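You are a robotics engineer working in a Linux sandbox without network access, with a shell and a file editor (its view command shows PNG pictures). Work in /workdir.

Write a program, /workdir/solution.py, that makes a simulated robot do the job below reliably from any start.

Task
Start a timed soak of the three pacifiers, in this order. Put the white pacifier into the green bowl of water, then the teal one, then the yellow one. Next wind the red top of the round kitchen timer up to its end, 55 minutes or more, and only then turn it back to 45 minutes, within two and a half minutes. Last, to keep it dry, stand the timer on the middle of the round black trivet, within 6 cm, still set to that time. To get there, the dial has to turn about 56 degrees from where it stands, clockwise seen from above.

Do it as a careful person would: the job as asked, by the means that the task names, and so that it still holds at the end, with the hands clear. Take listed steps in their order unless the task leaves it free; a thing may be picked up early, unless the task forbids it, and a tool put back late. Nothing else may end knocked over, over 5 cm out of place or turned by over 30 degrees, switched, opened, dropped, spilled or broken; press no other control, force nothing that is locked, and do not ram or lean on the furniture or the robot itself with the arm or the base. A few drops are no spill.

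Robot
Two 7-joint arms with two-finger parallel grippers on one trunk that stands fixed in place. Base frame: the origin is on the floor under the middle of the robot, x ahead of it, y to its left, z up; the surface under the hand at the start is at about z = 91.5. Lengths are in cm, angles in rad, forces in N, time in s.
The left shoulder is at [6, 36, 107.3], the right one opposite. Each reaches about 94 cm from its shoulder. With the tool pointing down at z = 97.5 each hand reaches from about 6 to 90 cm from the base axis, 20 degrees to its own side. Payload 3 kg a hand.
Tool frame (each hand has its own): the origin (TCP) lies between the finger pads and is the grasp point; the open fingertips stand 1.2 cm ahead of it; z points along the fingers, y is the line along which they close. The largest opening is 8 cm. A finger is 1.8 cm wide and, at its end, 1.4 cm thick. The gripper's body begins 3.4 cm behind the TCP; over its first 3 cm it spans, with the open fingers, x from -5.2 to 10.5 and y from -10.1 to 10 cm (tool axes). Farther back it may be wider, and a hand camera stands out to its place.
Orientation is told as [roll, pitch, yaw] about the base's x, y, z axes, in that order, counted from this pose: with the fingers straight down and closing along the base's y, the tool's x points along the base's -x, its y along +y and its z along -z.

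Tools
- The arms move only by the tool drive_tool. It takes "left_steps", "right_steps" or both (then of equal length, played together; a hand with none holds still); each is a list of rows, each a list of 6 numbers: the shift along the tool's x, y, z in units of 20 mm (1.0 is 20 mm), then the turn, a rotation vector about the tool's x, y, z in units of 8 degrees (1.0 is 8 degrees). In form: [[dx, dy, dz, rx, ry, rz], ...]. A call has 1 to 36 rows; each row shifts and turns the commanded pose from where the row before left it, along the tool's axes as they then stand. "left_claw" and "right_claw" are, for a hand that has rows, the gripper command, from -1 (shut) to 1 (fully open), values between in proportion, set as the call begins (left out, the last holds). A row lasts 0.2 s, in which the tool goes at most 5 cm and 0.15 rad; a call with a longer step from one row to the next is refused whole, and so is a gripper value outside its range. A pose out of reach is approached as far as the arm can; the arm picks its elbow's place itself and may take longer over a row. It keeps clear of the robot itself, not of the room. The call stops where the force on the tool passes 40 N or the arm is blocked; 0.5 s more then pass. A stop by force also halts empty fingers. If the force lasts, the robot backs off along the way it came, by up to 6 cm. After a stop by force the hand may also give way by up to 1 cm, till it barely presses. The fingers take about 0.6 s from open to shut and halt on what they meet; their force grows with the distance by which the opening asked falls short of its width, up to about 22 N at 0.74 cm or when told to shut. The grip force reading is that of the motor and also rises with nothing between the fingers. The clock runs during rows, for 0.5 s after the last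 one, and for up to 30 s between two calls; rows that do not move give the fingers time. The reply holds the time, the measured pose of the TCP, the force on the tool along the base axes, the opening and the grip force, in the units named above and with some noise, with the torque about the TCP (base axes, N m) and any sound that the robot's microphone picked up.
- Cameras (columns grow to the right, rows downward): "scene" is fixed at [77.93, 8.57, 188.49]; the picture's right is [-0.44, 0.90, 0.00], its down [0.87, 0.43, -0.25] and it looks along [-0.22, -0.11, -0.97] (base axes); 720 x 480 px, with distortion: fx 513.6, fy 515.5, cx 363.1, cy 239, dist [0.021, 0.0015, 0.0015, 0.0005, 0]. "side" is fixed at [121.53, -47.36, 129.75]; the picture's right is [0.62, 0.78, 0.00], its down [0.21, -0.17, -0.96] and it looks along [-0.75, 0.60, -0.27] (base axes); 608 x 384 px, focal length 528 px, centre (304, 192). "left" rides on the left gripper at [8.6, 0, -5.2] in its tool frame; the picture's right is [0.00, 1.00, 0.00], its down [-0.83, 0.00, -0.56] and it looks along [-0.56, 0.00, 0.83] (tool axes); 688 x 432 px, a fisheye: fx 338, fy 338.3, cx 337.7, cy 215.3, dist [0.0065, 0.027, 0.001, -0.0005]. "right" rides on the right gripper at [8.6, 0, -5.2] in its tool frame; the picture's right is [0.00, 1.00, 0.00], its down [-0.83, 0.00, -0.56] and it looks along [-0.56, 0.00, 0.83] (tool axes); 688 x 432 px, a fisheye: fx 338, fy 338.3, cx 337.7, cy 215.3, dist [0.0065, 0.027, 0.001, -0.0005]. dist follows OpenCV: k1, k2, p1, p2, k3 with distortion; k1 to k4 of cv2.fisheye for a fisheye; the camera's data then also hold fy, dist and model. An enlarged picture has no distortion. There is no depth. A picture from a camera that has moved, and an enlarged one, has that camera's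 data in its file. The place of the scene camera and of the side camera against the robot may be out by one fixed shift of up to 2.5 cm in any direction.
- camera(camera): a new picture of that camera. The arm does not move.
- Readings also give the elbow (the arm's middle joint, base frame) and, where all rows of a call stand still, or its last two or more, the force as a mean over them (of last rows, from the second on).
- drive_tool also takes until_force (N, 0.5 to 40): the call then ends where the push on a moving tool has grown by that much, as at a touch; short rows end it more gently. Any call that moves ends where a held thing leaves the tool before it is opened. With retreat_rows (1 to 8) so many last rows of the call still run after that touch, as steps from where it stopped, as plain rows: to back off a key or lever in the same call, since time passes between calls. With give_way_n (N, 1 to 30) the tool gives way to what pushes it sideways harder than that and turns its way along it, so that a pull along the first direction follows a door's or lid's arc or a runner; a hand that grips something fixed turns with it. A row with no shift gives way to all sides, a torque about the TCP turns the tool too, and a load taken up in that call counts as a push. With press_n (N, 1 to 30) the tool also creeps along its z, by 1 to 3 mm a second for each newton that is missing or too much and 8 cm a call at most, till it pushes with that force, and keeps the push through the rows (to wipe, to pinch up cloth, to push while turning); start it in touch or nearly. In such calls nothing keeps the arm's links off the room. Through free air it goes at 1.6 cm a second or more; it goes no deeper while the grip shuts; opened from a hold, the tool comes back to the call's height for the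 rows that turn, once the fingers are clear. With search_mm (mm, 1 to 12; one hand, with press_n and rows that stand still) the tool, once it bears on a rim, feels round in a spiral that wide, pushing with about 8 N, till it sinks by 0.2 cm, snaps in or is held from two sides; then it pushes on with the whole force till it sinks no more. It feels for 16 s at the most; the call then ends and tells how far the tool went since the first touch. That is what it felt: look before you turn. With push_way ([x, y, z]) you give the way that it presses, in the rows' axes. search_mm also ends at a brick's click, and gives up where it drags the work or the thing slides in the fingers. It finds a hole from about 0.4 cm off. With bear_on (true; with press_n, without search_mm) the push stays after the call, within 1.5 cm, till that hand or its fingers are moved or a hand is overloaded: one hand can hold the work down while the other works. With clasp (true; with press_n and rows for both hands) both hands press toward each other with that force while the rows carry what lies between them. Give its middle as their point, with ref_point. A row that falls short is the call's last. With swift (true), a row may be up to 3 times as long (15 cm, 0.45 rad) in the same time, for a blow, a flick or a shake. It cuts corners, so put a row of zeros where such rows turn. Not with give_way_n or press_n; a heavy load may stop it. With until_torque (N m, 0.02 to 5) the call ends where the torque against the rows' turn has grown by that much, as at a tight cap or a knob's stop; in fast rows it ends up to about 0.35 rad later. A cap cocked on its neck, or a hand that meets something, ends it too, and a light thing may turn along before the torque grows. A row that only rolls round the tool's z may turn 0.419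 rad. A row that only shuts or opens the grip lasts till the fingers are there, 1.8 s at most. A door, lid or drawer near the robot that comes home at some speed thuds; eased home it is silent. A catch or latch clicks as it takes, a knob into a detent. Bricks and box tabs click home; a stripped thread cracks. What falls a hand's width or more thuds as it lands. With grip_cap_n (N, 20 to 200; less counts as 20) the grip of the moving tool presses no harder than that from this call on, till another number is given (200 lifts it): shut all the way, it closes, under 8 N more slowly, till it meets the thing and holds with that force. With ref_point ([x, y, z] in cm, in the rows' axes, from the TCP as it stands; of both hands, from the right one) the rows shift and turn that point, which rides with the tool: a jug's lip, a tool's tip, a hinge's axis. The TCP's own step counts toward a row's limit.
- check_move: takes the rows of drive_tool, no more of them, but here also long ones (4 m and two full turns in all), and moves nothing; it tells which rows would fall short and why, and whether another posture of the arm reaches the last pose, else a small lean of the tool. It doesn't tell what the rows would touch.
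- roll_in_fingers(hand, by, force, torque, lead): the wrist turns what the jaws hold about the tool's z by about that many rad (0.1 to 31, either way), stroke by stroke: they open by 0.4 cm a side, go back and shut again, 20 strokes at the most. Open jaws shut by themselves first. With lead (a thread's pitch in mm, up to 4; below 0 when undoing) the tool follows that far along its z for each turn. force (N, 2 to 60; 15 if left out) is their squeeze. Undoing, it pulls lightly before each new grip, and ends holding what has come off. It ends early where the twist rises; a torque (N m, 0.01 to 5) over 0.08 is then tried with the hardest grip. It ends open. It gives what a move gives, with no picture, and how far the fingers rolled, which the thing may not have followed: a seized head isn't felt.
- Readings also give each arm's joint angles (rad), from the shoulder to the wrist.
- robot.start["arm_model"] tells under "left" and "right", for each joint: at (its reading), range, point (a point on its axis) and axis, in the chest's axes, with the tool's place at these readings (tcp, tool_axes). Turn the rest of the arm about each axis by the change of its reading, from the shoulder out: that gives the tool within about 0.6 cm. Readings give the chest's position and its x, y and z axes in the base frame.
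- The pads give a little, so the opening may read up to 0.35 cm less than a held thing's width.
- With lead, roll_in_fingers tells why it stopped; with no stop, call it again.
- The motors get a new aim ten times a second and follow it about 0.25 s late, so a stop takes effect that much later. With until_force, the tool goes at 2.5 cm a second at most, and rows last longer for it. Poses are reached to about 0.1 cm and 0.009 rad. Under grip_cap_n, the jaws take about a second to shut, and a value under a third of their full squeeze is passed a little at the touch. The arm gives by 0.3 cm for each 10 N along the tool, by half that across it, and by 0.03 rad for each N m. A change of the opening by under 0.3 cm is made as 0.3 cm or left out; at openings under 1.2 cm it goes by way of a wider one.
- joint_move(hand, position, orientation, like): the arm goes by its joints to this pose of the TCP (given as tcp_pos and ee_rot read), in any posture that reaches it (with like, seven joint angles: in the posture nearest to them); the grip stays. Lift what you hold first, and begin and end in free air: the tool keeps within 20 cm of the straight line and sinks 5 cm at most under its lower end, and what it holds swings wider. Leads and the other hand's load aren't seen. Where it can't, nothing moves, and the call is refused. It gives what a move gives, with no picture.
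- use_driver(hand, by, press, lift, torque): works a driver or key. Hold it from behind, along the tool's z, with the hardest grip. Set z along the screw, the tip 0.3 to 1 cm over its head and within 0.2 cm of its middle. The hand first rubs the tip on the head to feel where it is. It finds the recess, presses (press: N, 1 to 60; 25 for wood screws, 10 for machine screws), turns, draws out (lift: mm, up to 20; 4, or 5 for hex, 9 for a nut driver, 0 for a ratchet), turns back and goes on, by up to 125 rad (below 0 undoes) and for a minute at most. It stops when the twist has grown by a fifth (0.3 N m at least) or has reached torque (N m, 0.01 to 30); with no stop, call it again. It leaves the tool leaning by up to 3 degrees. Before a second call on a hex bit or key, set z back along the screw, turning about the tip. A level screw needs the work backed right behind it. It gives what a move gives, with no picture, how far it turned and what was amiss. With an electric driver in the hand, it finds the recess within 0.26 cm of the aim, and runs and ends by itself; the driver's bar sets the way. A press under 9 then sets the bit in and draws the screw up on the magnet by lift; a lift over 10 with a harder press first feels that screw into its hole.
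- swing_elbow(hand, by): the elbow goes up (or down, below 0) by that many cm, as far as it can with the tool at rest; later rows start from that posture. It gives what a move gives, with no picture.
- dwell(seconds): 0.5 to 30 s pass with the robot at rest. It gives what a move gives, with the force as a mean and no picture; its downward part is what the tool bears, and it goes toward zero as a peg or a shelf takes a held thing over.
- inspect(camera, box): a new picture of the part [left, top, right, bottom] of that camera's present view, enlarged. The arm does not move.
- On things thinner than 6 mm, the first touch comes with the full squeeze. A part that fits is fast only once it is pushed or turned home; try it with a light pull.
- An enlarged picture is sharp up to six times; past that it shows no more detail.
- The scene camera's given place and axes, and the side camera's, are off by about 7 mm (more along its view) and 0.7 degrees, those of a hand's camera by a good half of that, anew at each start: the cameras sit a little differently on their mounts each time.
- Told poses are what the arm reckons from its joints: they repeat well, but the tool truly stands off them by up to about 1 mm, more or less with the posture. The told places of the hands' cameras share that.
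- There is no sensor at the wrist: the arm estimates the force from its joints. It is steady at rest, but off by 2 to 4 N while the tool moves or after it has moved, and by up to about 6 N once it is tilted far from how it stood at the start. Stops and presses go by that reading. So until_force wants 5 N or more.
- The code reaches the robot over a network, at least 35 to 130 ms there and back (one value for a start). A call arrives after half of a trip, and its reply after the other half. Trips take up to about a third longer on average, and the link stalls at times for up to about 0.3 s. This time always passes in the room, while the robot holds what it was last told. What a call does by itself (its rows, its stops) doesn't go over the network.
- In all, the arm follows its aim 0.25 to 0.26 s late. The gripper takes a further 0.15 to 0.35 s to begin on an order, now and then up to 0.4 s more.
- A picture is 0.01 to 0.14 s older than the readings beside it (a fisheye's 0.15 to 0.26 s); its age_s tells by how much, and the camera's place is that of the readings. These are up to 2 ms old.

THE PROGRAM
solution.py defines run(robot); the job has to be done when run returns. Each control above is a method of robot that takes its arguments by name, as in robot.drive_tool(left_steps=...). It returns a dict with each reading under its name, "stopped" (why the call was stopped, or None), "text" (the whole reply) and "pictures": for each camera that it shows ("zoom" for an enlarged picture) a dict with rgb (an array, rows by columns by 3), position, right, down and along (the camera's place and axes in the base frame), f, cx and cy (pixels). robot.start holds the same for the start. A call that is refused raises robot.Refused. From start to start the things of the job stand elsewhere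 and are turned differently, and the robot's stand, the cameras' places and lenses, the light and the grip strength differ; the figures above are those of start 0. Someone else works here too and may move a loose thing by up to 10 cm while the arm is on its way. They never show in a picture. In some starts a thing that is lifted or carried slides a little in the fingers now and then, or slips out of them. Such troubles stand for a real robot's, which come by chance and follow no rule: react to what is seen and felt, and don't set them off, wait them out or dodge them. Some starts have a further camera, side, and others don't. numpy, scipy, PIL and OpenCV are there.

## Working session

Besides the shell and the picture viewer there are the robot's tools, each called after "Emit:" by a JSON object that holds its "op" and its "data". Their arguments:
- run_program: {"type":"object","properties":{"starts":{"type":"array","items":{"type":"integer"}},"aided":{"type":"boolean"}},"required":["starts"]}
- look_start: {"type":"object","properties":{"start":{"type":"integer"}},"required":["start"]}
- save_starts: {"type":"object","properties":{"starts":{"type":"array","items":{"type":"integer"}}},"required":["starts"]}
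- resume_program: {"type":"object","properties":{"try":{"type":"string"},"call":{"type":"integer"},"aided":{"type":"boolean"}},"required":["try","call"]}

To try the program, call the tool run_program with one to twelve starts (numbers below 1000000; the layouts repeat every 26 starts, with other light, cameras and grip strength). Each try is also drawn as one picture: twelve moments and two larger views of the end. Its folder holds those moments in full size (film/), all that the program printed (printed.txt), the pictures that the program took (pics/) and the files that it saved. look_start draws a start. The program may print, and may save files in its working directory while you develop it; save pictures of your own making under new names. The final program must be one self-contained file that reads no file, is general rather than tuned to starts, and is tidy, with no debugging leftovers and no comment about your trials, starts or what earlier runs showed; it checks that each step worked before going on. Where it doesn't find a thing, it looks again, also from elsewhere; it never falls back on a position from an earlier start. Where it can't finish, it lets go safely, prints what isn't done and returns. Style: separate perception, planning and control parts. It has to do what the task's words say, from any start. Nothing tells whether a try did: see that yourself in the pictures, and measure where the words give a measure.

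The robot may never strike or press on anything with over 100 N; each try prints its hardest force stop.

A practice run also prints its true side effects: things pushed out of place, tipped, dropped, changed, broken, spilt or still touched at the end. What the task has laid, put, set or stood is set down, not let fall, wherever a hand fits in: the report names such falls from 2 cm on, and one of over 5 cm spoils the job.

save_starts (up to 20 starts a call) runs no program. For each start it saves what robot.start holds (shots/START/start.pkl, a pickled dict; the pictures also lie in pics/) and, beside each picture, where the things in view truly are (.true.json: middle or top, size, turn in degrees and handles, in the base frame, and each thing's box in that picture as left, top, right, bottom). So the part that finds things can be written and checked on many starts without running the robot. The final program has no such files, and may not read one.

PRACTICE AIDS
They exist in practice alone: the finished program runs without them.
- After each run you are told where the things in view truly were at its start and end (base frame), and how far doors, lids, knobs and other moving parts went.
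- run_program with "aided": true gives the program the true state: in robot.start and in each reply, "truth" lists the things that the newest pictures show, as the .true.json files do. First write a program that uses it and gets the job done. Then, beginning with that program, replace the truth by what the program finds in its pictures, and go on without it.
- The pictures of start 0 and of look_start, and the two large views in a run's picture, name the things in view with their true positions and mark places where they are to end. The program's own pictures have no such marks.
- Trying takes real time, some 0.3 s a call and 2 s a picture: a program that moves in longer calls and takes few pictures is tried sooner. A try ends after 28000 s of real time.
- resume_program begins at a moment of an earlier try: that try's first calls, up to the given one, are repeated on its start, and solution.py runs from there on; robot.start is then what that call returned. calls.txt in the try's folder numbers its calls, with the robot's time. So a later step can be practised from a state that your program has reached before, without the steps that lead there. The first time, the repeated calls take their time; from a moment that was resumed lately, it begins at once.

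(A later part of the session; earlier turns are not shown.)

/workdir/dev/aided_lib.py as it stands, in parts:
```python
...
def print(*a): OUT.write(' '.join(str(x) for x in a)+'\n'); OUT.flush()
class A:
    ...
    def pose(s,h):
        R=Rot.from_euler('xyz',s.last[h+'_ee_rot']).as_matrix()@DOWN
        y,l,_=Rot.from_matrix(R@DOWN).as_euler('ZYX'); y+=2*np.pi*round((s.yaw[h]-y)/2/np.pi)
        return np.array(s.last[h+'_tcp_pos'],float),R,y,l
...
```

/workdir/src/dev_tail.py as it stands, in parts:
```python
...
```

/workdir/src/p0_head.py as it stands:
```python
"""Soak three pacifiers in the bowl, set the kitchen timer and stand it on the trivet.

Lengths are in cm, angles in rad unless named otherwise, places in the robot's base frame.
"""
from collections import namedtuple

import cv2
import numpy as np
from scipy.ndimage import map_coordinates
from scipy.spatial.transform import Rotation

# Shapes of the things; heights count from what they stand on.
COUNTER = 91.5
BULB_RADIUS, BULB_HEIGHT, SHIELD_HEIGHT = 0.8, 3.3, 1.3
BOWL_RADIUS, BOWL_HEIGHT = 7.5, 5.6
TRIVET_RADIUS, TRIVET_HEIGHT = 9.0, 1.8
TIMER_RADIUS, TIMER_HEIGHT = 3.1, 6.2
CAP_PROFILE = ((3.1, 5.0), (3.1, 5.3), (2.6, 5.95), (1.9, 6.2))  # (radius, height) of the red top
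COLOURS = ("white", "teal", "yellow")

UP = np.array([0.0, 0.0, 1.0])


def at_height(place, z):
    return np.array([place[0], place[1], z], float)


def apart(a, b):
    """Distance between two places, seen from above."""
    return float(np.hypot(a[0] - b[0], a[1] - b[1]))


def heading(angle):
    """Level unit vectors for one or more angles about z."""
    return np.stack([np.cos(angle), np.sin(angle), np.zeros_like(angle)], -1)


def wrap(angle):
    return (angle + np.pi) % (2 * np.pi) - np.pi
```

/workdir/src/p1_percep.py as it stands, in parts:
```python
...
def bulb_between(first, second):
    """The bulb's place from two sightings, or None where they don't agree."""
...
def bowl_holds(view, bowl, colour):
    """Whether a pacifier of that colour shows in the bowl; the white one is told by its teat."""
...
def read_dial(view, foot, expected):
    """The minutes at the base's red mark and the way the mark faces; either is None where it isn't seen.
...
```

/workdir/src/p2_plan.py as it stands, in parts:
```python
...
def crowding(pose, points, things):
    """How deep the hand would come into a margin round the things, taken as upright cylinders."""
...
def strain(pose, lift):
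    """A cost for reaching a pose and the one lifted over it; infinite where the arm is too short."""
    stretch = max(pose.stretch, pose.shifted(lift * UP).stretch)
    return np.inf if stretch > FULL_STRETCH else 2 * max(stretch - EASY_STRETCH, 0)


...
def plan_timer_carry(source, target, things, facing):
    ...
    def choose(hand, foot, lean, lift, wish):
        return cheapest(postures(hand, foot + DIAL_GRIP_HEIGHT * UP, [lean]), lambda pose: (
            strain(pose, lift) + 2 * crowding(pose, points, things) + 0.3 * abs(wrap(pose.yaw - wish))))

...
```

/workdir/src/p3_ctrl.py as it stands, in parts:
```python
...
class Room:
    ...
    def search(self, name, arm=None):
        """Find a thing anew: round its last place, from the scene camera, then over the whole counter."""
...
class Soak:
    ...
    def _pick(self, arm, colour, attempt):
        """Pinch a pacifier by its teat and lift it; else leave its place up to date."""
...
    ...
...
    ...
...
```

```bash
                    arm.rise(CRUISE)
                    if self._holds(arm):
                        return True
                arm.grip(PINCH_OPENING)
        self.room.search(colour, arm)
        return False

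    def _holds(self, arm):
        if arm.opening < 0.4:
            self.room.load = None
        return arm.opening >= 0.4

    def _release_in_bowl(self, arm):
        """Lower the held pacifier onto the bowl's floor and let go; tells if it was held until then."""
        room = self.room
        origin = room.load[1]
        lowest = max(origin.place[2] + 0.3, COUNTER + 2.7)
        force = 5
        for _ in range(8):
            bowl = room.places["bowl"]
            pose, _ = plan_release(arm.hand, bowl, self.used, origin.lean)
            over = pose.at_z(CRUISE) if pose else survey_pose(arm.hand, bowl).at_z(CRUISE)
            arm.travel(over, 2.5)
            if not self._holds(arm):
                return False
            if not room.refresh(arm.look(), "bowl", 15):
                room.search("bowl", arm)
                continue
            if pose is None or apart(room.places["bowl"], bowl) > 1.0:
                continue
            pose = pose.shifted(room.places["bowl"] - bowl).at_z(lowest)
            bowl = room.places["bowl"]
            arm.move(pose.at_z(CRUISE - 0.8), 2.0)
            arm.move(pose, 0.5, touch=force)
            if not self._holds(arm):
                return False
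            if room.refresh(arm.look(), "bowl", 15) and apart(room.places["bowl"], bowl) < 1.2:
                if arm.pose.place[2] < lowest + 2.2 or force > 8:
                    arm.grip(2.4)
                    room.load = None
                    self.used.append(pose.place - bowl)
                    arm.rise(CRUISE + 1.5)
                    return True
                force += 2
            arm.rise(CRUISE)
        raise Unfinished("the bowl could not be reached")

    def _bowl_shows(self, arm, colour):
        view = arm.look()
        return self.room.refresh(view, "bowl", 15) and bowl_holds(view, self.room.places["bowl"], colour)

    def _lies_in_bowl(self, colour):
        """Look for a pacifier in the bowl; where it isn't there, find it on the counter."""
        room = self.room
        arm = room.use(nearest_hand(room.places["bowl"]))
        arm.travel(survey_pose(arm.hand, room.places["bowl"]), opening=8.0)
        if self._bowl_shows(arm, colour):
            room.places.pop(colour, None)
            return True
        room.search(colour, arm)
        return False


class Timer:
    """Reads, winds and carries the timer."""

    def __init__(self, room):
        self.room = room
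        self.mark = None  # the way in which the base's red mark faces
        self.expected = (40.0, 52.0)  # about 56 degrees short of its end, and running down
        self.wound_at = None

    @property
    def foot(self):
        return self.room.places["timer"]

    def _locate(self, view, half=14):
        """Fit the timer near its last place, on the counter or on the trivet; tells if it stands there."""
        room, fits = self.room, []
        trivet = room.places["trivet"]
        for floor in (COUNTER, COUNTER + TRIVET_HEIGHT):
            for place, _ in find_cap(view, self.foot, half, floor)[:1]:
                foot, share = fit_cap(view, place)
                if (apart(foot, trivet) < TRIVET_RADIUS) == (floor > COUNTER) and share > 0.45:
                    fits.append((share, foot))
        if fits:
            room.places["timer"] = max(fits, key=lambda fit: fit[0])[1]
        return bool(fits)

    def _facing(self):
        """The side from which to look first: the mark's, or else the one away from the trivet."""
        if self.mark is not None:
            return self.mark
        return float(np.arctan2(*(self.foot - self.room.places["trivet"])[1::-1]))

    def read(self, arm, height):
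        """The minutes that the timer shows, seen from a height over its foot; goes round it if need be."""
        room, turn = self.room, 0.0
        for _ in range(12):
            foot, facing = self.foot, self._facing() + turn
            arm.travel(reading_pose(arm.hand, foot, facing, height), over=foot[2] + height)
            view = arm.look()
            if height > 12:
                room.refresh(view, "trivet")
            if not self._locate(view):
                room.doubts.append(("timer", foot))
                room.search("timer", arm)
                height = 16
                continue
            if apart(self.foot, foot) > 4:
                continue
            dial = read_dial(arm.zoom(view, self.foot + 4 * UP, 3.6), self.foot, self.expected)
            if dial.minutes is not None:
                self.mark, self.expected = dial.mark, (dial.minutes - 3, dial.minutes + 2)
                return dial.minutes
            if dial.mark is not None and abs(wrap(dial.mark - facing)) > 0.3:
                self.mark, turn = dial.mark, 0.0
            else:
                turn += 1.2 if dial.mark is None else 0.4
        raise Unfinished("the timer could not be read")

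    def _stroke(self, arm, minutes):
        """Turn the top by some minutes with the fingertips, bearing down so that the base holds still."""
        turn = float(np.clip(np.radians(6 * minutes), -1.5, 1.5))
        foot = self.foot
        pose = Pose(arm.hand, foot + 8 * UP, stroke_yaw(arm.hand, foot, turn, arm.pose.yaw), 0.0)
        if not arm.travel(pose, opening=5.2, over=pose.place[2]):
            return
        arm.move(pose.at_z(foot[2] + 6.5), 0.4, touch=6)
        touching = abs(arm.pose.place[2] - foot[2] - 7.1) < 0.45
        if touching and self._locate(arm.look(), 4) and apart(self.foot, arm.pose.place) < 0.35:
            arm.press_and_roll(turn, 28)
            low, high = self.expected
            self.expected = (low + min(minutes, 0), high + max(minutes, 0))
        arm.move(arm.pose.at_z(foot[2] + 8.4), 1.0)

    def _winding_arm(self):
        """An arm that can wind the timer where it stands on the counter; it is brought there if need be."""
        room = self.room
        for _ in range(4):
            hand = winding_hand(self.foot, room.places["trivet"])
            if hand and self.foot[2] < COUNTER + 1:
                return room.use(hand)
            spot = free_spot(room.vacated, room.others("timer"), lambda at: winding_hand(at, at))
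            if spot is None:
                break
            self._carry(lambda view: spot)
        raise Unfinished("the timer could not be brought within reach")

    def set(self):
        """Wind the top up to its end, then turn it back to 45 minutes."""
        room = self.room
        for name in ("timer", "trivet"):
            if name not in room.places:
                room.search(name)
        arm = room.use(winding_hand(self.foot, room.places["trivet"]) or nearest_hand(self.foot))
        minutes = self.read(arm, 16)
        room.vacated.append(self.foot)
        for _ in range(14):
            if minutes > 56.7 and self.wound_at is None:
                self.wound_at = arm.time
            if self.wound_at is not None and arm.time - self.wound_at > 140:
                self.wound_at = None
            if self.wound_at is not None and 44.8 < minutes < 46.1:
                return
            arm = self._winding_arm()
            if apart(arm.pose.place, self.foot) < 15:
                self._stroke(arm, (58.4 if self.wound_at is None else 45.4) - minutes)
            minutes = self.read(arm, 8)
        raise Unfinished("the timer could not be set")

    def _holds(self, arm):
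        if arm.opening < 5.0:
            self.room.load = None
        return arm.opening >= 5.0

    def _carry(self, target):
        """Take the timer by its top and set it down; target gives the place from a view, or None.

        Tells whether it was set down there, and leaves the timer's place up to date.
        """
        room = self.room
        things = room.others("timer", "trivet")
        foot, goal = self.foot, target(None)
        plan = plan_timer_carry(foot, goal, things, self._facing())
        if plan is None:
            raise Unfinished("the timer is out of reach")
        take, put = plan
        arm = room.use(take.hand)
        done = self._take(arm, take) and self._set_down(arm, put, goal, target)
        arm.grip(8.0)
        arm.rise(COUNTER + 16)
        if not self._locate(arm.look()):
            room.search("timer", arm)
        return done

    def _take(self, arm, pose):
        planned = self.foot
        arm.travel(pose.shifted(3.5 * UP).within_reach(), opening=8.0)
        if not self._locate(arm.look()) or np.linalg.norm(self.foot - planned) > 2.5:
            return False
        pose = pose.shifted(self.foot - planned)
        arm.move(pose.shifted(3.0 * UP))
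        arm.move(pose, 1.0, touch=8)
        if not (arm.is_at(pose, 0.5) and self._locate(arm.look(), 4) and apart(self.foot, pose.place) < 0.5):
            return False
        if not 5.6 < arm.grip(0) < 6.6:
            return False
        self.room.load = (arm, arm.pose)
        arm.rise(COUNTER + TRIVET_HEIGHT + DIAL_GRIP_HEIGHT + 1.8, 1.5)
        return self._holds(arm)

    def _set_down(self, arm, pose, goal, target):
        room = self.room
        taken, height, force = arm.pose, arm.pose.place[2], 5
        for _ in range(6):
            arm.travel(pose.at_z(height), 2.0, over=height)
            room.places["timer"] = at_height(arm.pose.place, COUNTER)
            if not self._holds(arm):
                return False
            seen = target(arm.look())
            if seen is None:
                room.search("trivet", arm)
                seen = room.places["trivet"]
            pose, moved, goal = pose.shifted(seen - goal), apart(seen, goal), seen
            if moved > 1.0:
                continue
            arm.move(pose.shifted(-0.6 * UP), 0.4, touch=force)
            if not self._holds(arm):
                return False
            seen = target(arm.look())
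            if seen is not None and apart(seen, goal) < 2.0:
                if arm.pose.place[2] < pose.place[2] + 0.7 or force > 8:
                    room.load = None
                    room.places["timer"] = at_height(arm.pose.place, goal[2])
                    if self.mark is not None:
                        self.mark += arm.pose.yaw - taken.yaw
                    return True
                force += 2
            arm.rise(height)
        raise Unfinished("the timer could not be set down")

    def stand_on_trivet(self):
        """Carry the timer to the trivet's middle and see that it stands there, still set."""
        room = self.room

        def trivet(view):
            return room.places["trivet"] if view is None or room.refresh(view, "trivet", 13) else None

        for _ in range(6):
            done = self._carry(trivet)
            minutes = self.read(room.use(winding_hand(self.foot, self.foot) or nearest_hand(self.foot)), 16)
            if abs(minutes - 45) > 1.7:
                self.set()
            elif done and apart(self.foot, room.places["trivet"]) < 3:
                return
        raise Unfinished("the timer could not be stood on the trivet")


def let_go(room):
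    """Set down whatever is held where it was taken, and draw both hands clear."""
    if room.load:
        arm, origin = room.load
        arm.travel(origin.shifted(4 * UP), 2.0)
        arm.move(origin.shifted(-0.3 * UP), 0.5, touch=6)
        arm.grip(min(arm.opening + 2, 8.0))
    for arm in room.arms.values():
        room.park(arm)


def run(robot):
    room = Room(robot)
    soak, timer = Soak(room), Timer(room)
    steps = [(f"put the {colour} pacifier into the bowl", lambda colour=colour: soak.put_in(colour))
             for colour in COLOURS]
    steps += [("set the timer", timer.set), ("stand the timer on the trivet", timer.stand_on_trivet)]
    try:
        view = room.overview()
        for name in OUTLINES:
            room.spot(view, name)
        while steps:
            steps[0][1]()
            print("done:", steps.pop(0)[0])
    except (Unfinished, robot.Refused) as trouble:
        print(f"stopped: {trouble}; not done:", ", ".join(name for name, _ in steps))
    let_go(room)
E
python3 - <<'E'
s=open('/workdir/src/p3_ctrl.py').read()
s=s.replace('''        self.vacated = []''','''        self.load = None  # the arm that holds something, and the pose in which it took it
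        self.vacated = []''')
open('/workdir/src/p3_ctrl.py','w').write(s)
E
cat > dev_tail.py <<'E'


# ---- development logging
import pickle, traceback, time as _time
_LOG = open("log.txt", "w"); _PICS = []; _STATE = {"t": 0.0, "last": None}
def log(*a): _LOG.write(" ".join(str(x) for x in a) + "\n"); _LOG.flush()
def _f(x):
    if isinstance(x, Pose): return f"<{x.hand[0]} {_f(x.place)} y{x.yaw:.2f} l{x.lean:.2f}>"
    if isinstance(x, Sighting): return f"S({_f(x.bulb)} {x.score:.2f} {x.sharpness:.2f})"
    if isinstance(x, np.ndarray): return "[" + " ".join(f"{v:.2f}" for v in x.ravel()[:6]) + "]"
    if isinstance(x, (float, np.floating)): return f"{x:.2f}"
    if isinstance(x, (list, tuple)): return "(" + ", ".join(_f(v) for v in x[:4]) + ")"
    if isinstance(x, (View, dict, Room, Soak, Timer)) or callable(x): return ""
    if isinstance(x, Arm): return x.hand[0]
    return str(x)
def _trace(owner, name, before=False):
    fn = getattr(owner, name) if owner else globals()[name]
    def wrapped(*a, **k):
        args = " ".join(s for s in [_f(x) for x in a] + [f"{n}={_f(v)}" for n, v in k.items()] if s)
        if before: log(f"{_STATE['t']:.1f} >> {name} {args}")
        r = fn(*a, **k)
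        extra = f" at {_f(a[0].pose)} w{a[0].opening}" if owner is Arm and name in ("move", "press_and_roll") and (not r or "touch" in k) else ""
        if not (name == "move" and not extra) and not (before and r is None): log(f"{_STATE['t']:.1f} {name} {args} -> {_f(r)}{extra}")
        return r
    setattr(owner, name, wrapped) if owner else globals().__setitem__(name, wrapped)
for _n in ("mount_error", "find", "sight_pacifier", "bulb_between", "bowl_holds", "fit_cap", "read_dial"): _trace(None, _n)
for _n in ("move", "grip", "press_and_roll"): _trace(Arm, _n)
for _o, _n in ((Room, "search"), (Soak, "put_in"), (Soak, "_pick"), (Soak, "_release_in_bowl"), (Soak, "_lies_in_bowl"), (Timer, "set"), (Timer, "read"), (Timer, "_stroke"), (Timer, "_carry")): _trace(_o, _n, True)
class _Proxy:
    def __init__(s, r): s.r = r; s.Refused = r.Refused; s.start = r.start; s.n = 0; _STATE["last"] = r.start
    def __getattr__(s, name):
        def call(**k):
            hook = globals().get("_hook")
            rep = hook(s.r, name, k) if hook else getattr(s.r, name)(**k); s.n += 1
            if "left_tcp_pos" in rep: _STATE["t"] = rep["time"]; _STATE["last"] = {a: b for a, b in rep.items() if a not in ("pictures", "truth", "text")}
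            if rep.get("stopped"): log("   STOP call", s.n, rep["stopped"][:70], rep["left_force"], rep["right_force"])
            for l in rep["text"].split("\n"):
                if "sound" in l or "heard" in l: log("   SOUND", l)
            for cam, p in rep.get("pictures", {}).items():
                q = dict(p); q["rgb"] = cv2.imencode(".png", np.ascontiguousarray(p["rgb"]))[1]
                _PICS.append(dict(cam=cam, pic=q, truth=rep.get("truth"), last={a: b for a, b in _STATE["last"].items() if a not in ("pictures", "truth", "text")}, call=s.n))
                d = [t["now"] for t in rep.get("truth") or [] if t["name"] == "dial"]
                log(f"   pic{len(_PICS) - 1} call{s.n} {cam}", f"dial {d[0] / 6:.2f}" if d and cam == "zoom" else "")
            return rep
        return call
_run = run
def run(robot):
    try: _run(_Proxy(robot))
    except Exception: log(traceback.format_exc()); raise
    finally: log("END", _STATE["t"], "cpu", round(_time.process_time(), 1)); pickle.dump(_PICS, open("pics.pkl", "wb"))
E
cat > ../build.sh <<'E'
#!/bin/sh
cd /workdir/src; cat p0_head.py p1_percep.py p2_plan.py p3_ctrl.py "$@" > ../solution.py; cd ..; python3 -m py_compile solution.py; rm -rf __pycache__; wc -l solution.py
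E
chmod +x ../build.sh; ../build.sh dev_tail.py; cd ../dev; cat > t14.py <<'E'
exec(open('/workdir/src/p0_head.py').read()+open('/workdir/src/p1_percep.py').read()+open('/workdir/src/p2_plan.py').read())
from data import *
import time
def f(p): return 'None' if p is None else f'{p.hand[0]} y{p.yaw-bearing(p.hand,p.place):.2f} l{p.lean:.2f} s{p.stretch:.1f}'
for s,d,k in shots():
    if 'white' not in k or s%2: continue
    t0=time.time()
    P={c:teat(k[c]) for c in COLOURS}; P['bowl']=at_height(k['cereal bowl']['centre'],97.1); P['timer']=at_height(k['kitchen timer']['centre'],91.5); P['trivet']=at_height(k['trivet']['centre'],93.3)
    out=[];used=[]
    for c in COLOURS:
        b=P.pop(c); p,cost=plan_pinch('right',b,None,P,outward_yaw('right',b)); r,c2=plan_release('right',P['bowl'],used,p.lean); used.append(r.place-P['bowl'])
        out.append(f'{f(p)} c{cost:.1f} > l{r.lean:.2f}')
    T=P.pop('timer');V=P.pop('trivet'); a,b=plan_timer_carry(T,V,P,-1.57)
    print(s,' | '.join(out),'|',winding_hand(T,V),f(a),f(b),round(time.time()-t0,2))
E
python3 t14.py
```

```text
1219 solution.py
0 r y3.14 l0.20 s52.9 c0.0 > l0.20 | r y2.61 l0.55 s69.2 c0.4 > l0.50 | r y3.14 l0.20 s47.4 c0.0 > l0.20 | left l y1.83 l0.00 s60.5 l y1.83 l0.00 s55.3 0.26
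2 r y3.14 l0.20 s44.6 c0.0 > l0.20 | r y3.14 l0.20 s64.9 c0.0 > l0.20 | r y3.14 l0.20 s40.3 c0.0 > l0.20 | left r y1.05 l0.00 s57.9 r y0.79 l0.00 s69.3 0.27
4 r y3.14 l0.20 s46.3 c0.0 > l0.20 | r y3.14 l0.20 s67.1 c0.0 > l0.25 | r y3.14 l0.20 s41.3 c0.0 > l0.40 | left l y1.83 l0.00 s58.4 l y1.83 l0.00 s51.5 0.26
6 r y3.14 l0.20 s46.3 c0.0 > l0.20 | r y3.14 l0.20 s67.1 c0.0 > l0.20 | r y3.14 l0.20 s41.3 c0.0 > l0.20 | left l y1.83 l0.00 s58.4 l y1.83 l0.00 s51.5 0.27
8 r y3.14 l0.20 s50.9 c0.0 > l0.25 | r y2.88 l0.35 s68.9 c0.2 > l0.40 | r y3.14 l0.20 s46.1 c0.0 > l0.45 | left l y1.83 l0.00 s62.7 l y1.83 l0.00 s56.2 0.27
10 r y3.14 l0.20 s50.9 c0.0 > l0.20 | r y2.88 l0.35 s68.9 c0.2 > l0.35 | r y3.14 l0.20 s46.1 c0.0 > l0.40 | left l y1.83 l0.00 s62.7 l y1.83 l0.00 s56.2 0.27
12 r y3.14 l0.20 s54.0 c0.0 > l0.20 | r y2.61 l0.55 s69.2 c0.4 > l0.50 | r y3.14 l0.20 s50.1 c0.0 > l0.20 | left l y1.83 l0.00 s69.4 l y1.83 l0.00 s62.2 0.26
14 r y3.14 l0.20 s46.3 c0.0 > l0.20 | r y3.14 l0.20 s67.1 c0.0 > l0.20 | r y3.14 l0.20 s41.3 c0.0 > l0.20 | left l y1.83 l0.00 s58.4 l y1.83 l0.00 s51.5 0.26
16 r y3.14 l0.20 s52.9 c0.0 > l0.45 | r y3.14 l0.45 s69.3 c0.3 > l0.55 | r y3.14 l0.20 s47.4 c0.0 > l0.60 | left l y1.83 l0.00 s60.5 l y1.83 l0.00 s55.3 0.26
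18 r y3.14 l0.20 s50.9 c0.0 > l0.20 | r y2.88 l0.35 s68.9 c0.2 > l0.35 | r y3.14 l0.20 s46.1 c0.0 > l0.30 | left l y1.83 l0.00 s62.7 l y1.83 l0.00 s56.2 0.27
```

```bash
cd /workdir/src; python3 - <<'E'
s=open('p2_plan.py').read()
s=s.replace('''            strain(pose, lift) + 2 * crowding(pose, points, things) + 0.3 * abs(wrap(pose.yaw - wish))))''','''            strain(pose, lift) + 0.02 * pose.stretch + 2 * crowding(pose, points, things)
            + 0.3 * abs(wrap(pose.yaw - wish))))''')
open('p2_plan.py','w').write(s)
E
../build.sh dev_tail.py
```

```text
1220 solution.py
```

Emit:
{"op": "run_program", "data": {"starts": [0,9], "aided": true}}

```text
start 0: the program ran to its end; ended at 142 s after 121 calls; force stops 0; side effects: none; picture: runs/009_start0/film.png
truly, at the start (base frame, cm): pacifier middle [65.0, -8.4, 93.5], turned 0.0 degrees; cereal bowl middle [82.4, -9.8, 94.3], turned -125.0 degrees; pacifier middle [81.0, 6.6, 93.5], turned 0.0 degrees; pacifier middle [63.0, -18.4, 93.5], turned 0.0 degrees; dial middle [68.0, 7.0, 96.3], turned to 289.3 degrees (shut 0.0, open 355.0); kitchen timer middle [68.0, 7.0, 93.2], turned 0.0 degrees; trivet top [68.0, 26.0, 93.3], turned 0.0 degrees; bottle teat middle [70.5, 42.0, 105.1], turned 0.0 degrees; muffin box lid middle [80.1, -42.0, 98.4], turned to -0.0 degrees (shut 0.0, open 150.0); trivet middle [68.0, 26.0, 92.4], turned 0.0 degrees; muffin middle [74.0, -43.6, 95.4]; muffin middle [69.9, -50.5, 95.4]; baby bottle middle [70.5, 42.0, 97.6], turned 0.0 degrees; muffin box middle [80.0, -42.0, 93.5], turned 59.0 degrees; muffin middle [85.6, -41.0, 95.4]; paper towel middle [51.2, -49.5, 91.6], its own corners [[39.0, -46.0, 91.5], [53.4, -62.0, 91.5], [63.4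, -53.0, 91.7], [49.0, -37.0, 91.5]], 100% lying open
truly, at the end (base frame, cm): pacifier middle [82.8, -7.2, 94.4], turned -18.0 degrees; cereal bowl middle [82.4, -9.8, 94.3], turned -125.0 degrees; pacifier middle [84.0, -10.8, 94.5], turned -8.0 degrees; pacifier middle [79.3, -8.8, 94.5], turned 37.0 degrees; dial middle [68.0, 26.0, 98.1], turned to 272.0 degrees (shut 0.0, open 355.0); kitchen timer middle [68.0, 26.0, 95.0], turned 18.0 degrees; trivet top [68.0, 26.0, 93.3], turned 0.0 degrees; bottle teat middle [70.5, 42.0, 105.1], turned 0.0 degrees; paper towel middle [51.2, -49.5, 91.6], its own corners [[39.0, -46.0, 91.5], [53.4, -62.0, 91.5], [63.4, -53.0, 91.7], [49.0, -37.0, 91.5]], 100% lying open; baby bottle middle [70.5, 42.0, 97.6], turned 0.0 degrees; muffin middle [69.9, -50.5, 95.4]; trivet middle [68.0, 26.0, 92.4], turned 0.0 degrees; muffin middle [74.0, -43.6, 95.4]
truly, parts that move: dial turns from 0 (shut) to 355 (open) degrees: 289.3 at the start, 272 to 349 on the way, 272 at the end; muffin box lid turns from 0 (shut) to 150 (open) degrees: -0 at the start, -0 to -0 on the way, -0 at the end
done: put the white pacifier into the bowl
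done: put the teal pacifier into the bowl
done: put the yellow pacifier into the bowl
done: set the timer
done: stand the timer on the trivet

start 9: the program ran to its end; ended at 142 s after 117 calls; force stops 0; side effects: none; picture: runs/009_start9/film.png
truly, at the start (base frame, cm): pacifier middle [65.0, -13.4, 93.5], turned 0.0 degrees; cereal bowl middle [86.4, -14.4, 94.3], turned 26.0 degrees; pacifier middle [81.0, 1.6, 93.5], turned 0.0 degrees; pacifier middle [63.0, -23.4, 93.5], turned 0.0 degrees; dial middle [68.0, 2.0, 96.3], turned to 289.3 degrees (shut 0.0, open 355.0); kitchen timer middle [68.0, 2.0, 93.2], turned 0.0 degrees; trivet top [68.0, 21.0, 93.3], turned 0.0 degrees; bottle teat middle [70.5, 37.0, 105.1], turned 0.0 degrees; trivet middle [68.0, 21.0, 92.4], turned 0.0 degrees; baby bottle middle [70.5, 37.0, 97.6], turned 0.0 degrees; walnut middle [84.2, 18.5, 93.0], turned -180.0 degrees; walnut middle [85.2, 15.6, 93.0], turned -6.0 degrees; nut tub lid middle [89.5, 17.0, 96.4], turned 20.0 degrees; walnut middle [87.1, 19.5, 93.0], turned 81.0 degrees; cookie middle [85.1, 33.8, 94.4], turned 120.0 degrees; walnut middle [86.4, 12.5, 93.0], turned -9.0 degrees
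truly, at the end (base frame, cm): pacifier middle [86.8, -16.2, 94.4], turned 5.0 degrees; cereal bowl middle [86.4, -14.4, 94.3], turned 26.0 degrees; pacifier middle [86.7, -12.0, 94.7], turned 13.0 degrees; pacifier middle [89.1, -12.9, 94.6], turned 33.0 degrees; dial middle [68.0, 20.9, 98.1], turned to 273.9 degrees (shut 0.0, open 355.0); kitchen timer middle [68.0, 20.9, 95.0], turned 15.0 degrees; trivet top [68.0, 21.0, 93.3], turned 0.0 degrees; bottle teat middle [70.5, 37.0, 105.1], turned 0.0 degrees; paper towel middle [51.2, -54.5, 91.6], its own corners [[39.0, -51.0, 91.5], [53.4, -67.0, 91.5], [63.4, -58.0, 91.7], [49.0, -42.0, 91.5]], 100% lying open; baby bottle middle [70.5, 37.0, 97.6], turned 0.0 degrees; muffin middle [69.9, -55.5, 95.4]; trivet middle [68.0, 21.0, 92.4], turned 0.0 degrees
truly, parts that move: dial turns from 0 (shut) to 355 (open) degrees: 289.3 at the start, 273.9 to 354.4 on the way, 273.9 at the end; muffin box lid turns from 0 (shut) to 150 (open) degrees: -0 at the start, -0 to -0 on the way, -0 at the end
done: put the white pacifier into the bowl
done: put the teal pacifier into the bowl
done: put the yellow pacifier into the bowl
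done: set the timer
done: stand the timer on the trivet
```

```bash
cd /workdir; grep -v "^   pic.* \(left\|right\|scene\) *$" runs/009_start9/log.txt | cut -c1-170
```

```text
0.0 mount_error [55.50 19.39 121.50] [-1.00 0.00 0.00 0.00 1.00 0.00] 8.00 -> [0.30 0.01 -0.28]
0.0 mount_error [48.04 -27.43 127.40] [-1.00 0.00 0.00 0.00 1.00 -0.00] 8.00 -> [-0.33 -0.44 0.13]
3.9 find bowl (72, 0) 50 -> (([83.66 -15.90 97.10], 0.99))
3.9 find timer (72, 0) 50 -> (([65.54 0.48 91.50], 1.00), ([111.02 10.73 91.50], 0.77), ([111.18 -0.11 91.50], 0.65), ([119.36 -4.40 91.50], 0.59))
3.9 find trivet (72, 0) 50 -> (([65.53 19.43 93.30], 0.97))
3.9 find white (72, 0) 50 -> (([62.43 -14.33 94.80], 0.90), ([113.84 -14.85 94.80], 0.37), ([119.55 -14.50 94.80], 0.36))
3.9 find teal (72, 0) 50 -> (([78.32 0.38 94.80], 0.75))
3.9 find yellow (72, 0) 50 -> (([60.34 -24.29 94.80], 0.86), ([122.61 13.78 94.80], 0.34), ([122.10 1.09 94.80], 0.32))
3.9 >> put_in white
3.9 >> _pick r white 0
14.1 mount_error [62.33 -14.47 104.29] [0.92 0.36 0.18 0.35 -0.93 0.07] 4.02 -> [-0.47 -0.35 0.38]
14.1 find bowl [83.66 -15.90 97.10] 12 -> ()
14.1 find timer [65.54 0.48 91.50] 12 -> (([67.40 1.49 91.50], 0.82))
14.1 sight_pacifier white [62.43 -14.33 94.80] 5.00 -> S([64.79 -13.11 93.64] 0.94 0.94)
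16.6 mount_error [64.99 -13.10 99.38] [0.92 0.36 0.19 0.35 -0.93 0.07] 4.02 -> [-0.47 -0.38 0.36]
16.6 sight_pacifier white [65.06 -13.00 94.80] 3.50 -> S([65.05 -13.04 94.82] 0.85 0.85)
16.6 bulb_between S([64.79 -13.11 93.64] 0.94 0.94) S([65.05 -13.04 94.82] 0.85 0.85) -> [65.04 -13.05 94.80]
19.6 move r <r [64.93 -13.09 95.34] y3.51 l0.20> 1.00 touch=8 -> True at <r [64.90 -13.04 95.39] y3.52 l0.19> w4.02
19.6 sight_pacifier white [65.04 -13.05 94.80] 0.80 -> S([65.04 -13.05 94.80] 0.87 0.88)
20.9 grip r 2.10 -> 2.11
21.9 grip r 0 -> 0.90
23.4 _pick r white 0 -> True
23.4 >> _release_in_bowl r
25.9 find bowl [83.66 -15.90 97.10] 15 -> (([86.51 -14.55 97.10], 0.64))
27.1 find bowl [86.51 -14.55 97.10] 15 -> (([86.49 -14.41 97.10], 0.64))
   STOP call 22 stopped in row 13 (right hand): the force on the tool changed by as mu [-1.0, -0.2, 0.8] [2.0, 0.4, 0.0]
31.3 move r <r [85.29 -16.49 95.68] y3.38 l0.20> 0.50 touch=5 -> False at <r [85.31 -16.42 96.48] y3.38 l0.20> w0.86
31.3 find bowl [86.49 -14.41 97.10] 15 -> (([86.29 -14.63 97.10], 0.43))
32.6 grip r 2.40 -> 2.38
34.2 _release_in_bowl r -> True
34.2 find bowl [86.29 -14.63 97.10] 15 -> (([86.47 -14.44 97.10], 0.90))
34.2 bowl_holds [86.47 -14.44 97.10] white -> True
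34.2 >> put_in teal
34.2 >> _pick r teal 0
36.2 find bowl [86.47 -14.44 97.10] 12 -> (([86.34 -14.06 97.10], 0.77))
36.2 find timer [67.40 1.49 91.50] 12 -> ()
36.2 sight_pacifier teal [78.32 0.38 94.80] 5.00 -> S([80.77 1.80 93.55] 0.90 0.98)
39.0 sight_pacifier teal [81.03 1.95 94.80] 3.50 -> S([81.13 1.99 94.75] 0.79 0.92)
39.0 bulb_between S([80.77 1.80 93.55] 0.90 0.98) S([81.13 1.99 94.75] 0.79 0.92) -> [81.15 2.00 94.80]
41.8 move r <r [80.97 1.96 95.32] y3.35 l0.35> 1.00 touch=8 -> True at <r [80.95 1.95 95.31] y3.34 l0.35> w3.98
41.8 sight_pacifier teal [81.15 2.00 94.80] 0.80 -> S([81.11 1.96 94.84] 0.71 0.87)
42.9 grip r 2.10 -> 2.07
44.0 grip r 0 -> 0.82
45.6 _pick r teal 0 -> True
45.6 >> _release_in_bowl r
47.8 find bowl [86.34 -14.06 97.10] 15 -> (([86.54 -14.33 97.10], 0.86))
   STOP call 41 stopped in row 14 (right hand): the force on the tool changed by as mu [1.1, -1.2, 0.2] [1.0, 1.0, 0.0]
52.3 move r <r [86.54 -11.93 95.61] y3.44 l0.35> 0.50 touch=5 -> False at <r [86.55 -11.89 96.02] y3.44 l0.35> w0.82
52.3 find bowl [86.54 -14.33 97.10] 15 -> (([86.34 -14.23 97.10], 0.43))
53.9 grip r 2.40 -> 2.42
55.5 _release_in_bowl r -> True
55.5 find bowl [86.34 -14.23 97.10] 15 -> (([86.49 -14.34 97.10], 0.81))
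55.5 bowl_holds [86.49 -14.34 97.10] teal -> True
55.5 >> put_in yellow
55.5 >> _pick r yellow 0
58.0 find bowl [86.49 -14.34 97.10] 12 -> ()
58.0 find timer [67.40 1.49 91.50] 12 -> ()
58.0 sight_pacifier yellow [60.34 -24.29 94.80] 5.00 -> S([62.72 -23.08 93.66] 0.87 0.90)
60.4 sight_pacifier yellow [63.00 -23.03 94.80] 3.50 -> S([63.01 -23.00 94.79] 0.71 0.83)
60.4 bulb_between S([62.72 -23.08 93.66] 0.87 0.90) S([63.01 -23.00 94.79] 0.71 0.83) -> [63.02 -23.00 94.80]
63.2 move r <r [62.91 -23.03 95.34] y3.36 l0.20> 1.00 touch=8 -> True at <r [62.92 -22.98 95.37] y3.36 l0.20> w4.02
63.2 sight_pacifier yellow [63.02 -23.00 94.80] 0.80 -> S([63.08 -23.05 94.76] 0.70 0.87)
64.5 grip r 2.10 -> 2.11
65.6 grip r 0 -> 0.82
67.2 _pick r yellow 0 -> True
67.2 >> _release_in_bowl r
70.4 find bowl [86.49 -14.34 97.10] 15 -> (([86.57 -14.43 97.10], 0.78))
   STOP call 60 stopped in row 5 (right hand): the force on the tool changed by as muc [0.2, -0.4, 0.6] [1.6, 0.0, 0.4]
73.0 move r <r [88.65 -15.63 95.66] y3.38 l0.40> 0.50 touch=5 -> False at <r [88.66 -15.63 100.27] y3.39 l0.40> w0.82
73.0 find bowl [86.57 -14.43 97.10] 15 -> (([86.57 -14.47 97.10], 0.64))
75.3 find bowl [86.57 -14.47 97.10] 15 -> (([86.56 -14.48 97.10], 0.74))
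   STOP call 66 stopped in row 13 (right hand): the force on the tool changed by as mu [-0.1, -0.2, 1.1] [-0.9, 0.2, -0.7]
79.5 move r <r [88.64 -15.68 95.66] y3.38 l0.40> 0.50 touch=7 -> False at <r [88.65 -15.69 96.61] y3.38 l0.40> w0.82
79.5 find bowl [86.56 -14.48 97.10] 15 -> (([86.49 -14.58 97.10], 0.44))
80.6 grip r 2.40 -> 2.42
82.2 _release_in_bowl r -> True
82.2 find bowl [86.49 -14.58 97.10] 15 -> (([86.51 -14.44 97.10], 0.83))
82.2 bowl_holds [86.51 -14.44 97.10] yellow -> True
82.2 >> set 
87.3 >> read l 16
92.3 mount_error [67.93 -7.07 107.49] [-0.25 -0.97 -0.00 -0.97 0.25 0.00] 8.00 -> [0.30 -0.04 -0.26]
92.3 find trivet [65.53 19.43 93.30] 12 -> (([68.05 20.14 93.30], 0.76), ([76.40 24.95 93.30], 0.29))
92.3 fit_cap [67.98 1.60 91.50] -> ([68.02 1.88 91.50], 0.96)
92.3 fit_cap [67.72 -0.41 93.30] -> ([68.18 -0.05 93.30], 0.47)
   pic23 call76 zoom dial 46.67
92.3 read_dial [68.02 1.88 91.50] (40.00, 52.00) -> (46.63, -1.59)
92.3 read l 16 -> 46.63
92.3 >> _stroke l 11.77
   STOP call 79 stopped in row 5 (left hand): the force on the tool changed by as much [0.1, 0.3, 2.5] [1.0, 2.2, -1.6]
97.0 move l <l [68.02 1.88 98.00] y1.32 l0.00> 0.40 touch=6 -> False at <l [68.07 1.84 98.64] y1.32 l-0.00> w5.19
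97.0 mount_error [68.07 1.84 98.64] [-0.25 -0.97 -0.00 -0.97 0.25 0.00] 5.19 -> [0.23 -0.09 -0.16]
97.0 fit_cap [67.83 1.65 91.50] -> ([67.91 1.98 91.50], 0.90)
97.0 fit_cap [67.32 -0.52 93.30] -> ([66.81 -1.31 93.30], 0.31)
100.8 press_and_roll l 1.23 28 -> None at <l [68.09 1.82 98.49] y0.09 l-0.01> w5.3
103.1 >> read l 8
105.9 fit_cap [68.34 1.47 91.50] -> ([67.98 1.95 91.50], 0.75)
105.9 fit_cap [68.07 -1.11 93.30] -> ([67.26 -0.15 93.30], 0.29)
   pic26 call86 zoom dial 58.95
105.9 read_dial [67.98 1.95 91.50] (43.63, 60.40) -> (58.92, -1.58)
105.9 read l 8 -> 58.92
105.9 >> _stroke l -13.52
   STOP call 88 stopped in row 4 (left hand): the force on the tool changed by as much [-1.0, -0.9, 2.1] [0.2, 0.6, -1.2]
110.6 move l <l [67.98 1.95 98.00] y-0.09 l0.00> 0.40 touch=6 -> False at <l [67.95 1.85 98.62] y-0.09 l-0.00> w5.19
110.6 fit_cap [67.62 1.95 91.50] -> ([67.93 1.95 91.50], 0.92)
110.6 fit_cap [65.43 2.09 93.30] -> ([64.53 2.03 93.30], 0.27)
114.5 press_and_roll l -1.42 28 -> None at <l [68.14 2.09 98.54] y1.32 l-0.00> w5.23
116.8 >> read l 8
118.0 fit_cap [68.38 1.49 91.50] -> ([67.97 2.01 91.50], 0.74)
118.0 fit_cap [68.08 -1.09 93.30] -> ([67.53 0.07 93.30], 0.27)
   pic29 call95 zoom dial 45.97
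118.0 read_dial [67.97 2.01 91.50] (42.40, 60.92) -> (45.99, -1.59)
118.0 read l 8 -> 45.99
118.0 >> _carry 
121.4 fit_cap [67.81 1.67 91.50] -> ([67.89 1.92 91.50], 0.99)
121.4 fit_cap [67.37 -0.11 93.30] -> ([67.00 -0.62 93.30], 0.31)
124.5 move l <l [67.89 1.92 96.50] y1.33 l0.00> 1.00 touch=8 -> True at <l [67.94 1.92 96.46] y1.33 l-0.00> w8.0
124.5 fit_cap [67.74 1.24 91.50] -> ([67.93 1.93 91.50], 0.76)
126.2 grip l 0 -> 6.08
130.4 find trivet [68.05 20.14 93.30] 13 -> (([67.97 21.08 93.30], 0.72))
   STOP call 107 stopped in row 7 (left hand): the force on the tool changed by as much [0.2, -1.7, -1.3] [2.5, 0.0, -2.4]
132.5 move l <l [67.97 21.08 97.70] y1.58 l0.00> 0.40 touch=5 -> False at <l [67.94 20.82 98.32] y1.58 l-0.00> w6.08
132.5 find trivet [67.97 21.08 93.30] 13 -> (([67.97 21.01 93.30], 0.69))
133.8 grip l 8.00 -> 8.00
135.6 fit_cap [67.90 21.86 91.50] -> ([67.90 22.66 91.50], 0.45)
135.6 fit_cap [67.92 20.69 93.30] -> ([67.90 20.93 93.30], 0.99)
135.6 _carry  -> True
135.6 >> read l 16
138.2 find trivet [67.97 21.01 93.30] 12 -> (([68.11 20.78 93.30], 0.82))
138.2 fit_cap [67.58 22.77 91.50] -> ([67.03 23.10 91.50], 0.49)
138.2 fit_cap [68.09 20.60 93.30] -> ([68.05 20.90 93.30], 0.93)
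   pic36 call115 zoom dial 45.72
138.2 read_dial [68.05 20.90 93.30] (42.99, 47.99) -> (45.71, -1.33)
138.2 read l 16 -> 45.71
END 142.4 cpu 5.2
```

View /workdir/runs/009_start9/film.png

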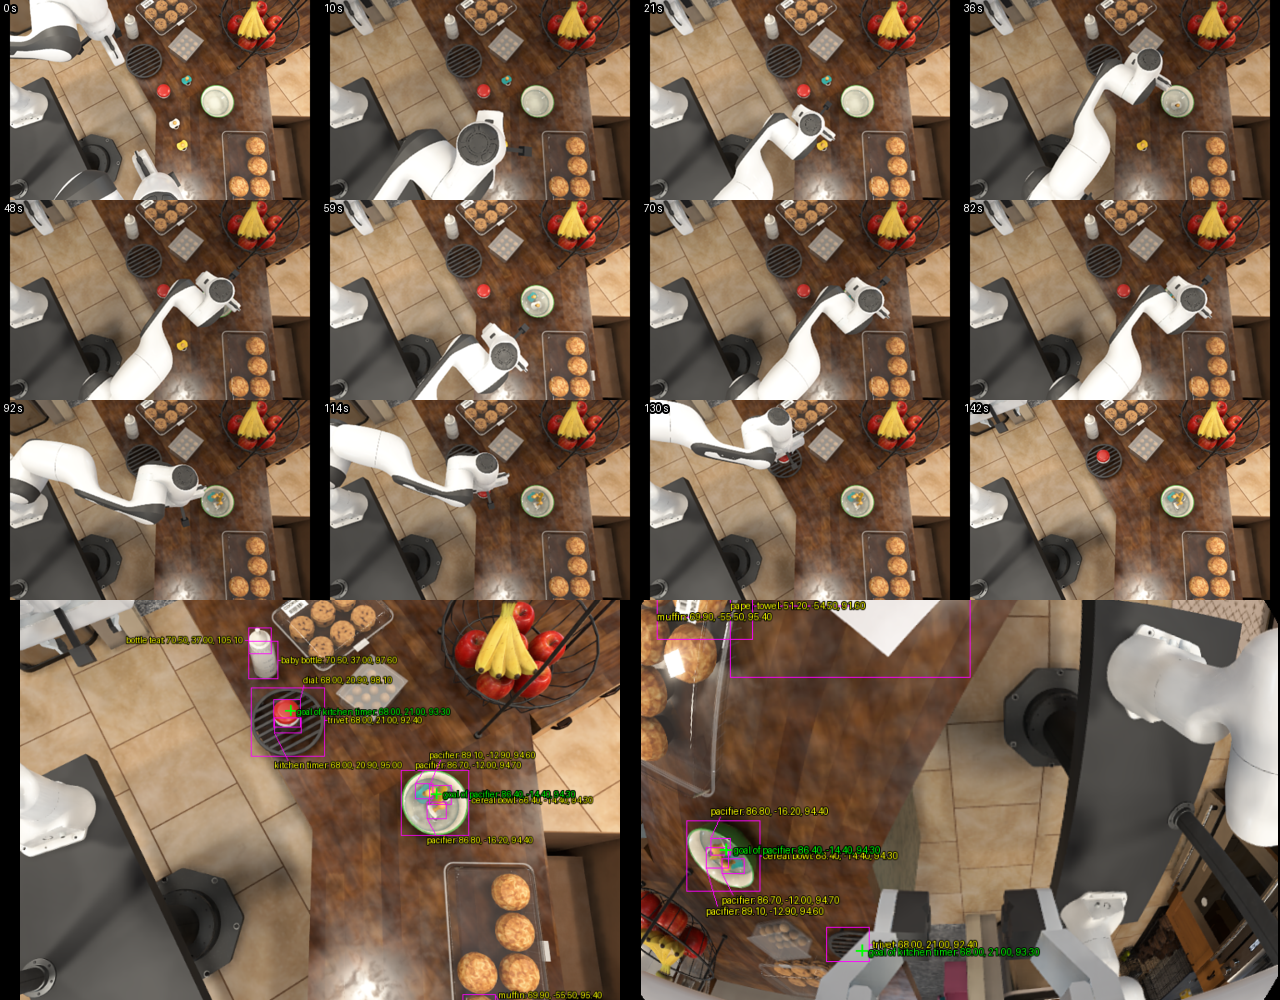

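```bash
cd /workdir/src; sed -i 's/(58.4 if self.wound_at/(58.1 if self.wound_at/' p3_ctrl.py; ../build.sh dev_tail.py; cat > ../dev/ev.py <<'E'
import sys,glob,re
for d in sorted(glob.glob(f'/workdir/runs/{sys.argv[1]}_start*')):
    L=open(d+'/log.txt').read().split('\n'); t='\n'.join(L)
    n=lambda p: len(re.findall(p,t))
    ev=[l[:110] for l in L if re.search(r'>> search|_lies_in|SOUND|left the tool|passed its limit|blocked|Traceback|sight_pac.*None|read_dial.*None|bulb_between.*None|bowl_holds.*False|_pick.*False|_carry.*False|bowl r -> False|move \w <[^>]*>( [\d.]+)?( [\d.]+| None)? -> False',l)]
    err=[abs(float(a)-float(b)) for a,b in re.findall(r'zoom dial ([\d.]+)\n[\d.]+ read_dial.*-> \(([\d.]+),',t)]
    print(d.split('/')[-1],'picks',n('>> _pick'),'rel',n(r'0.50 touch'),'strokes',n('>> _stroke'),'presses',n('press_and'),'reads',[float(x) for x in re.findall(r'read \w \d+ -> ([\d.]+)',t)],'maxerr',round(max(err+[0]),2),L[-2])
    for e in ev[:int(sys.argv[2]) if len(sys.argv)>2 else 8]: print('     ',e)
E
```

```text
1220 solution.py
```

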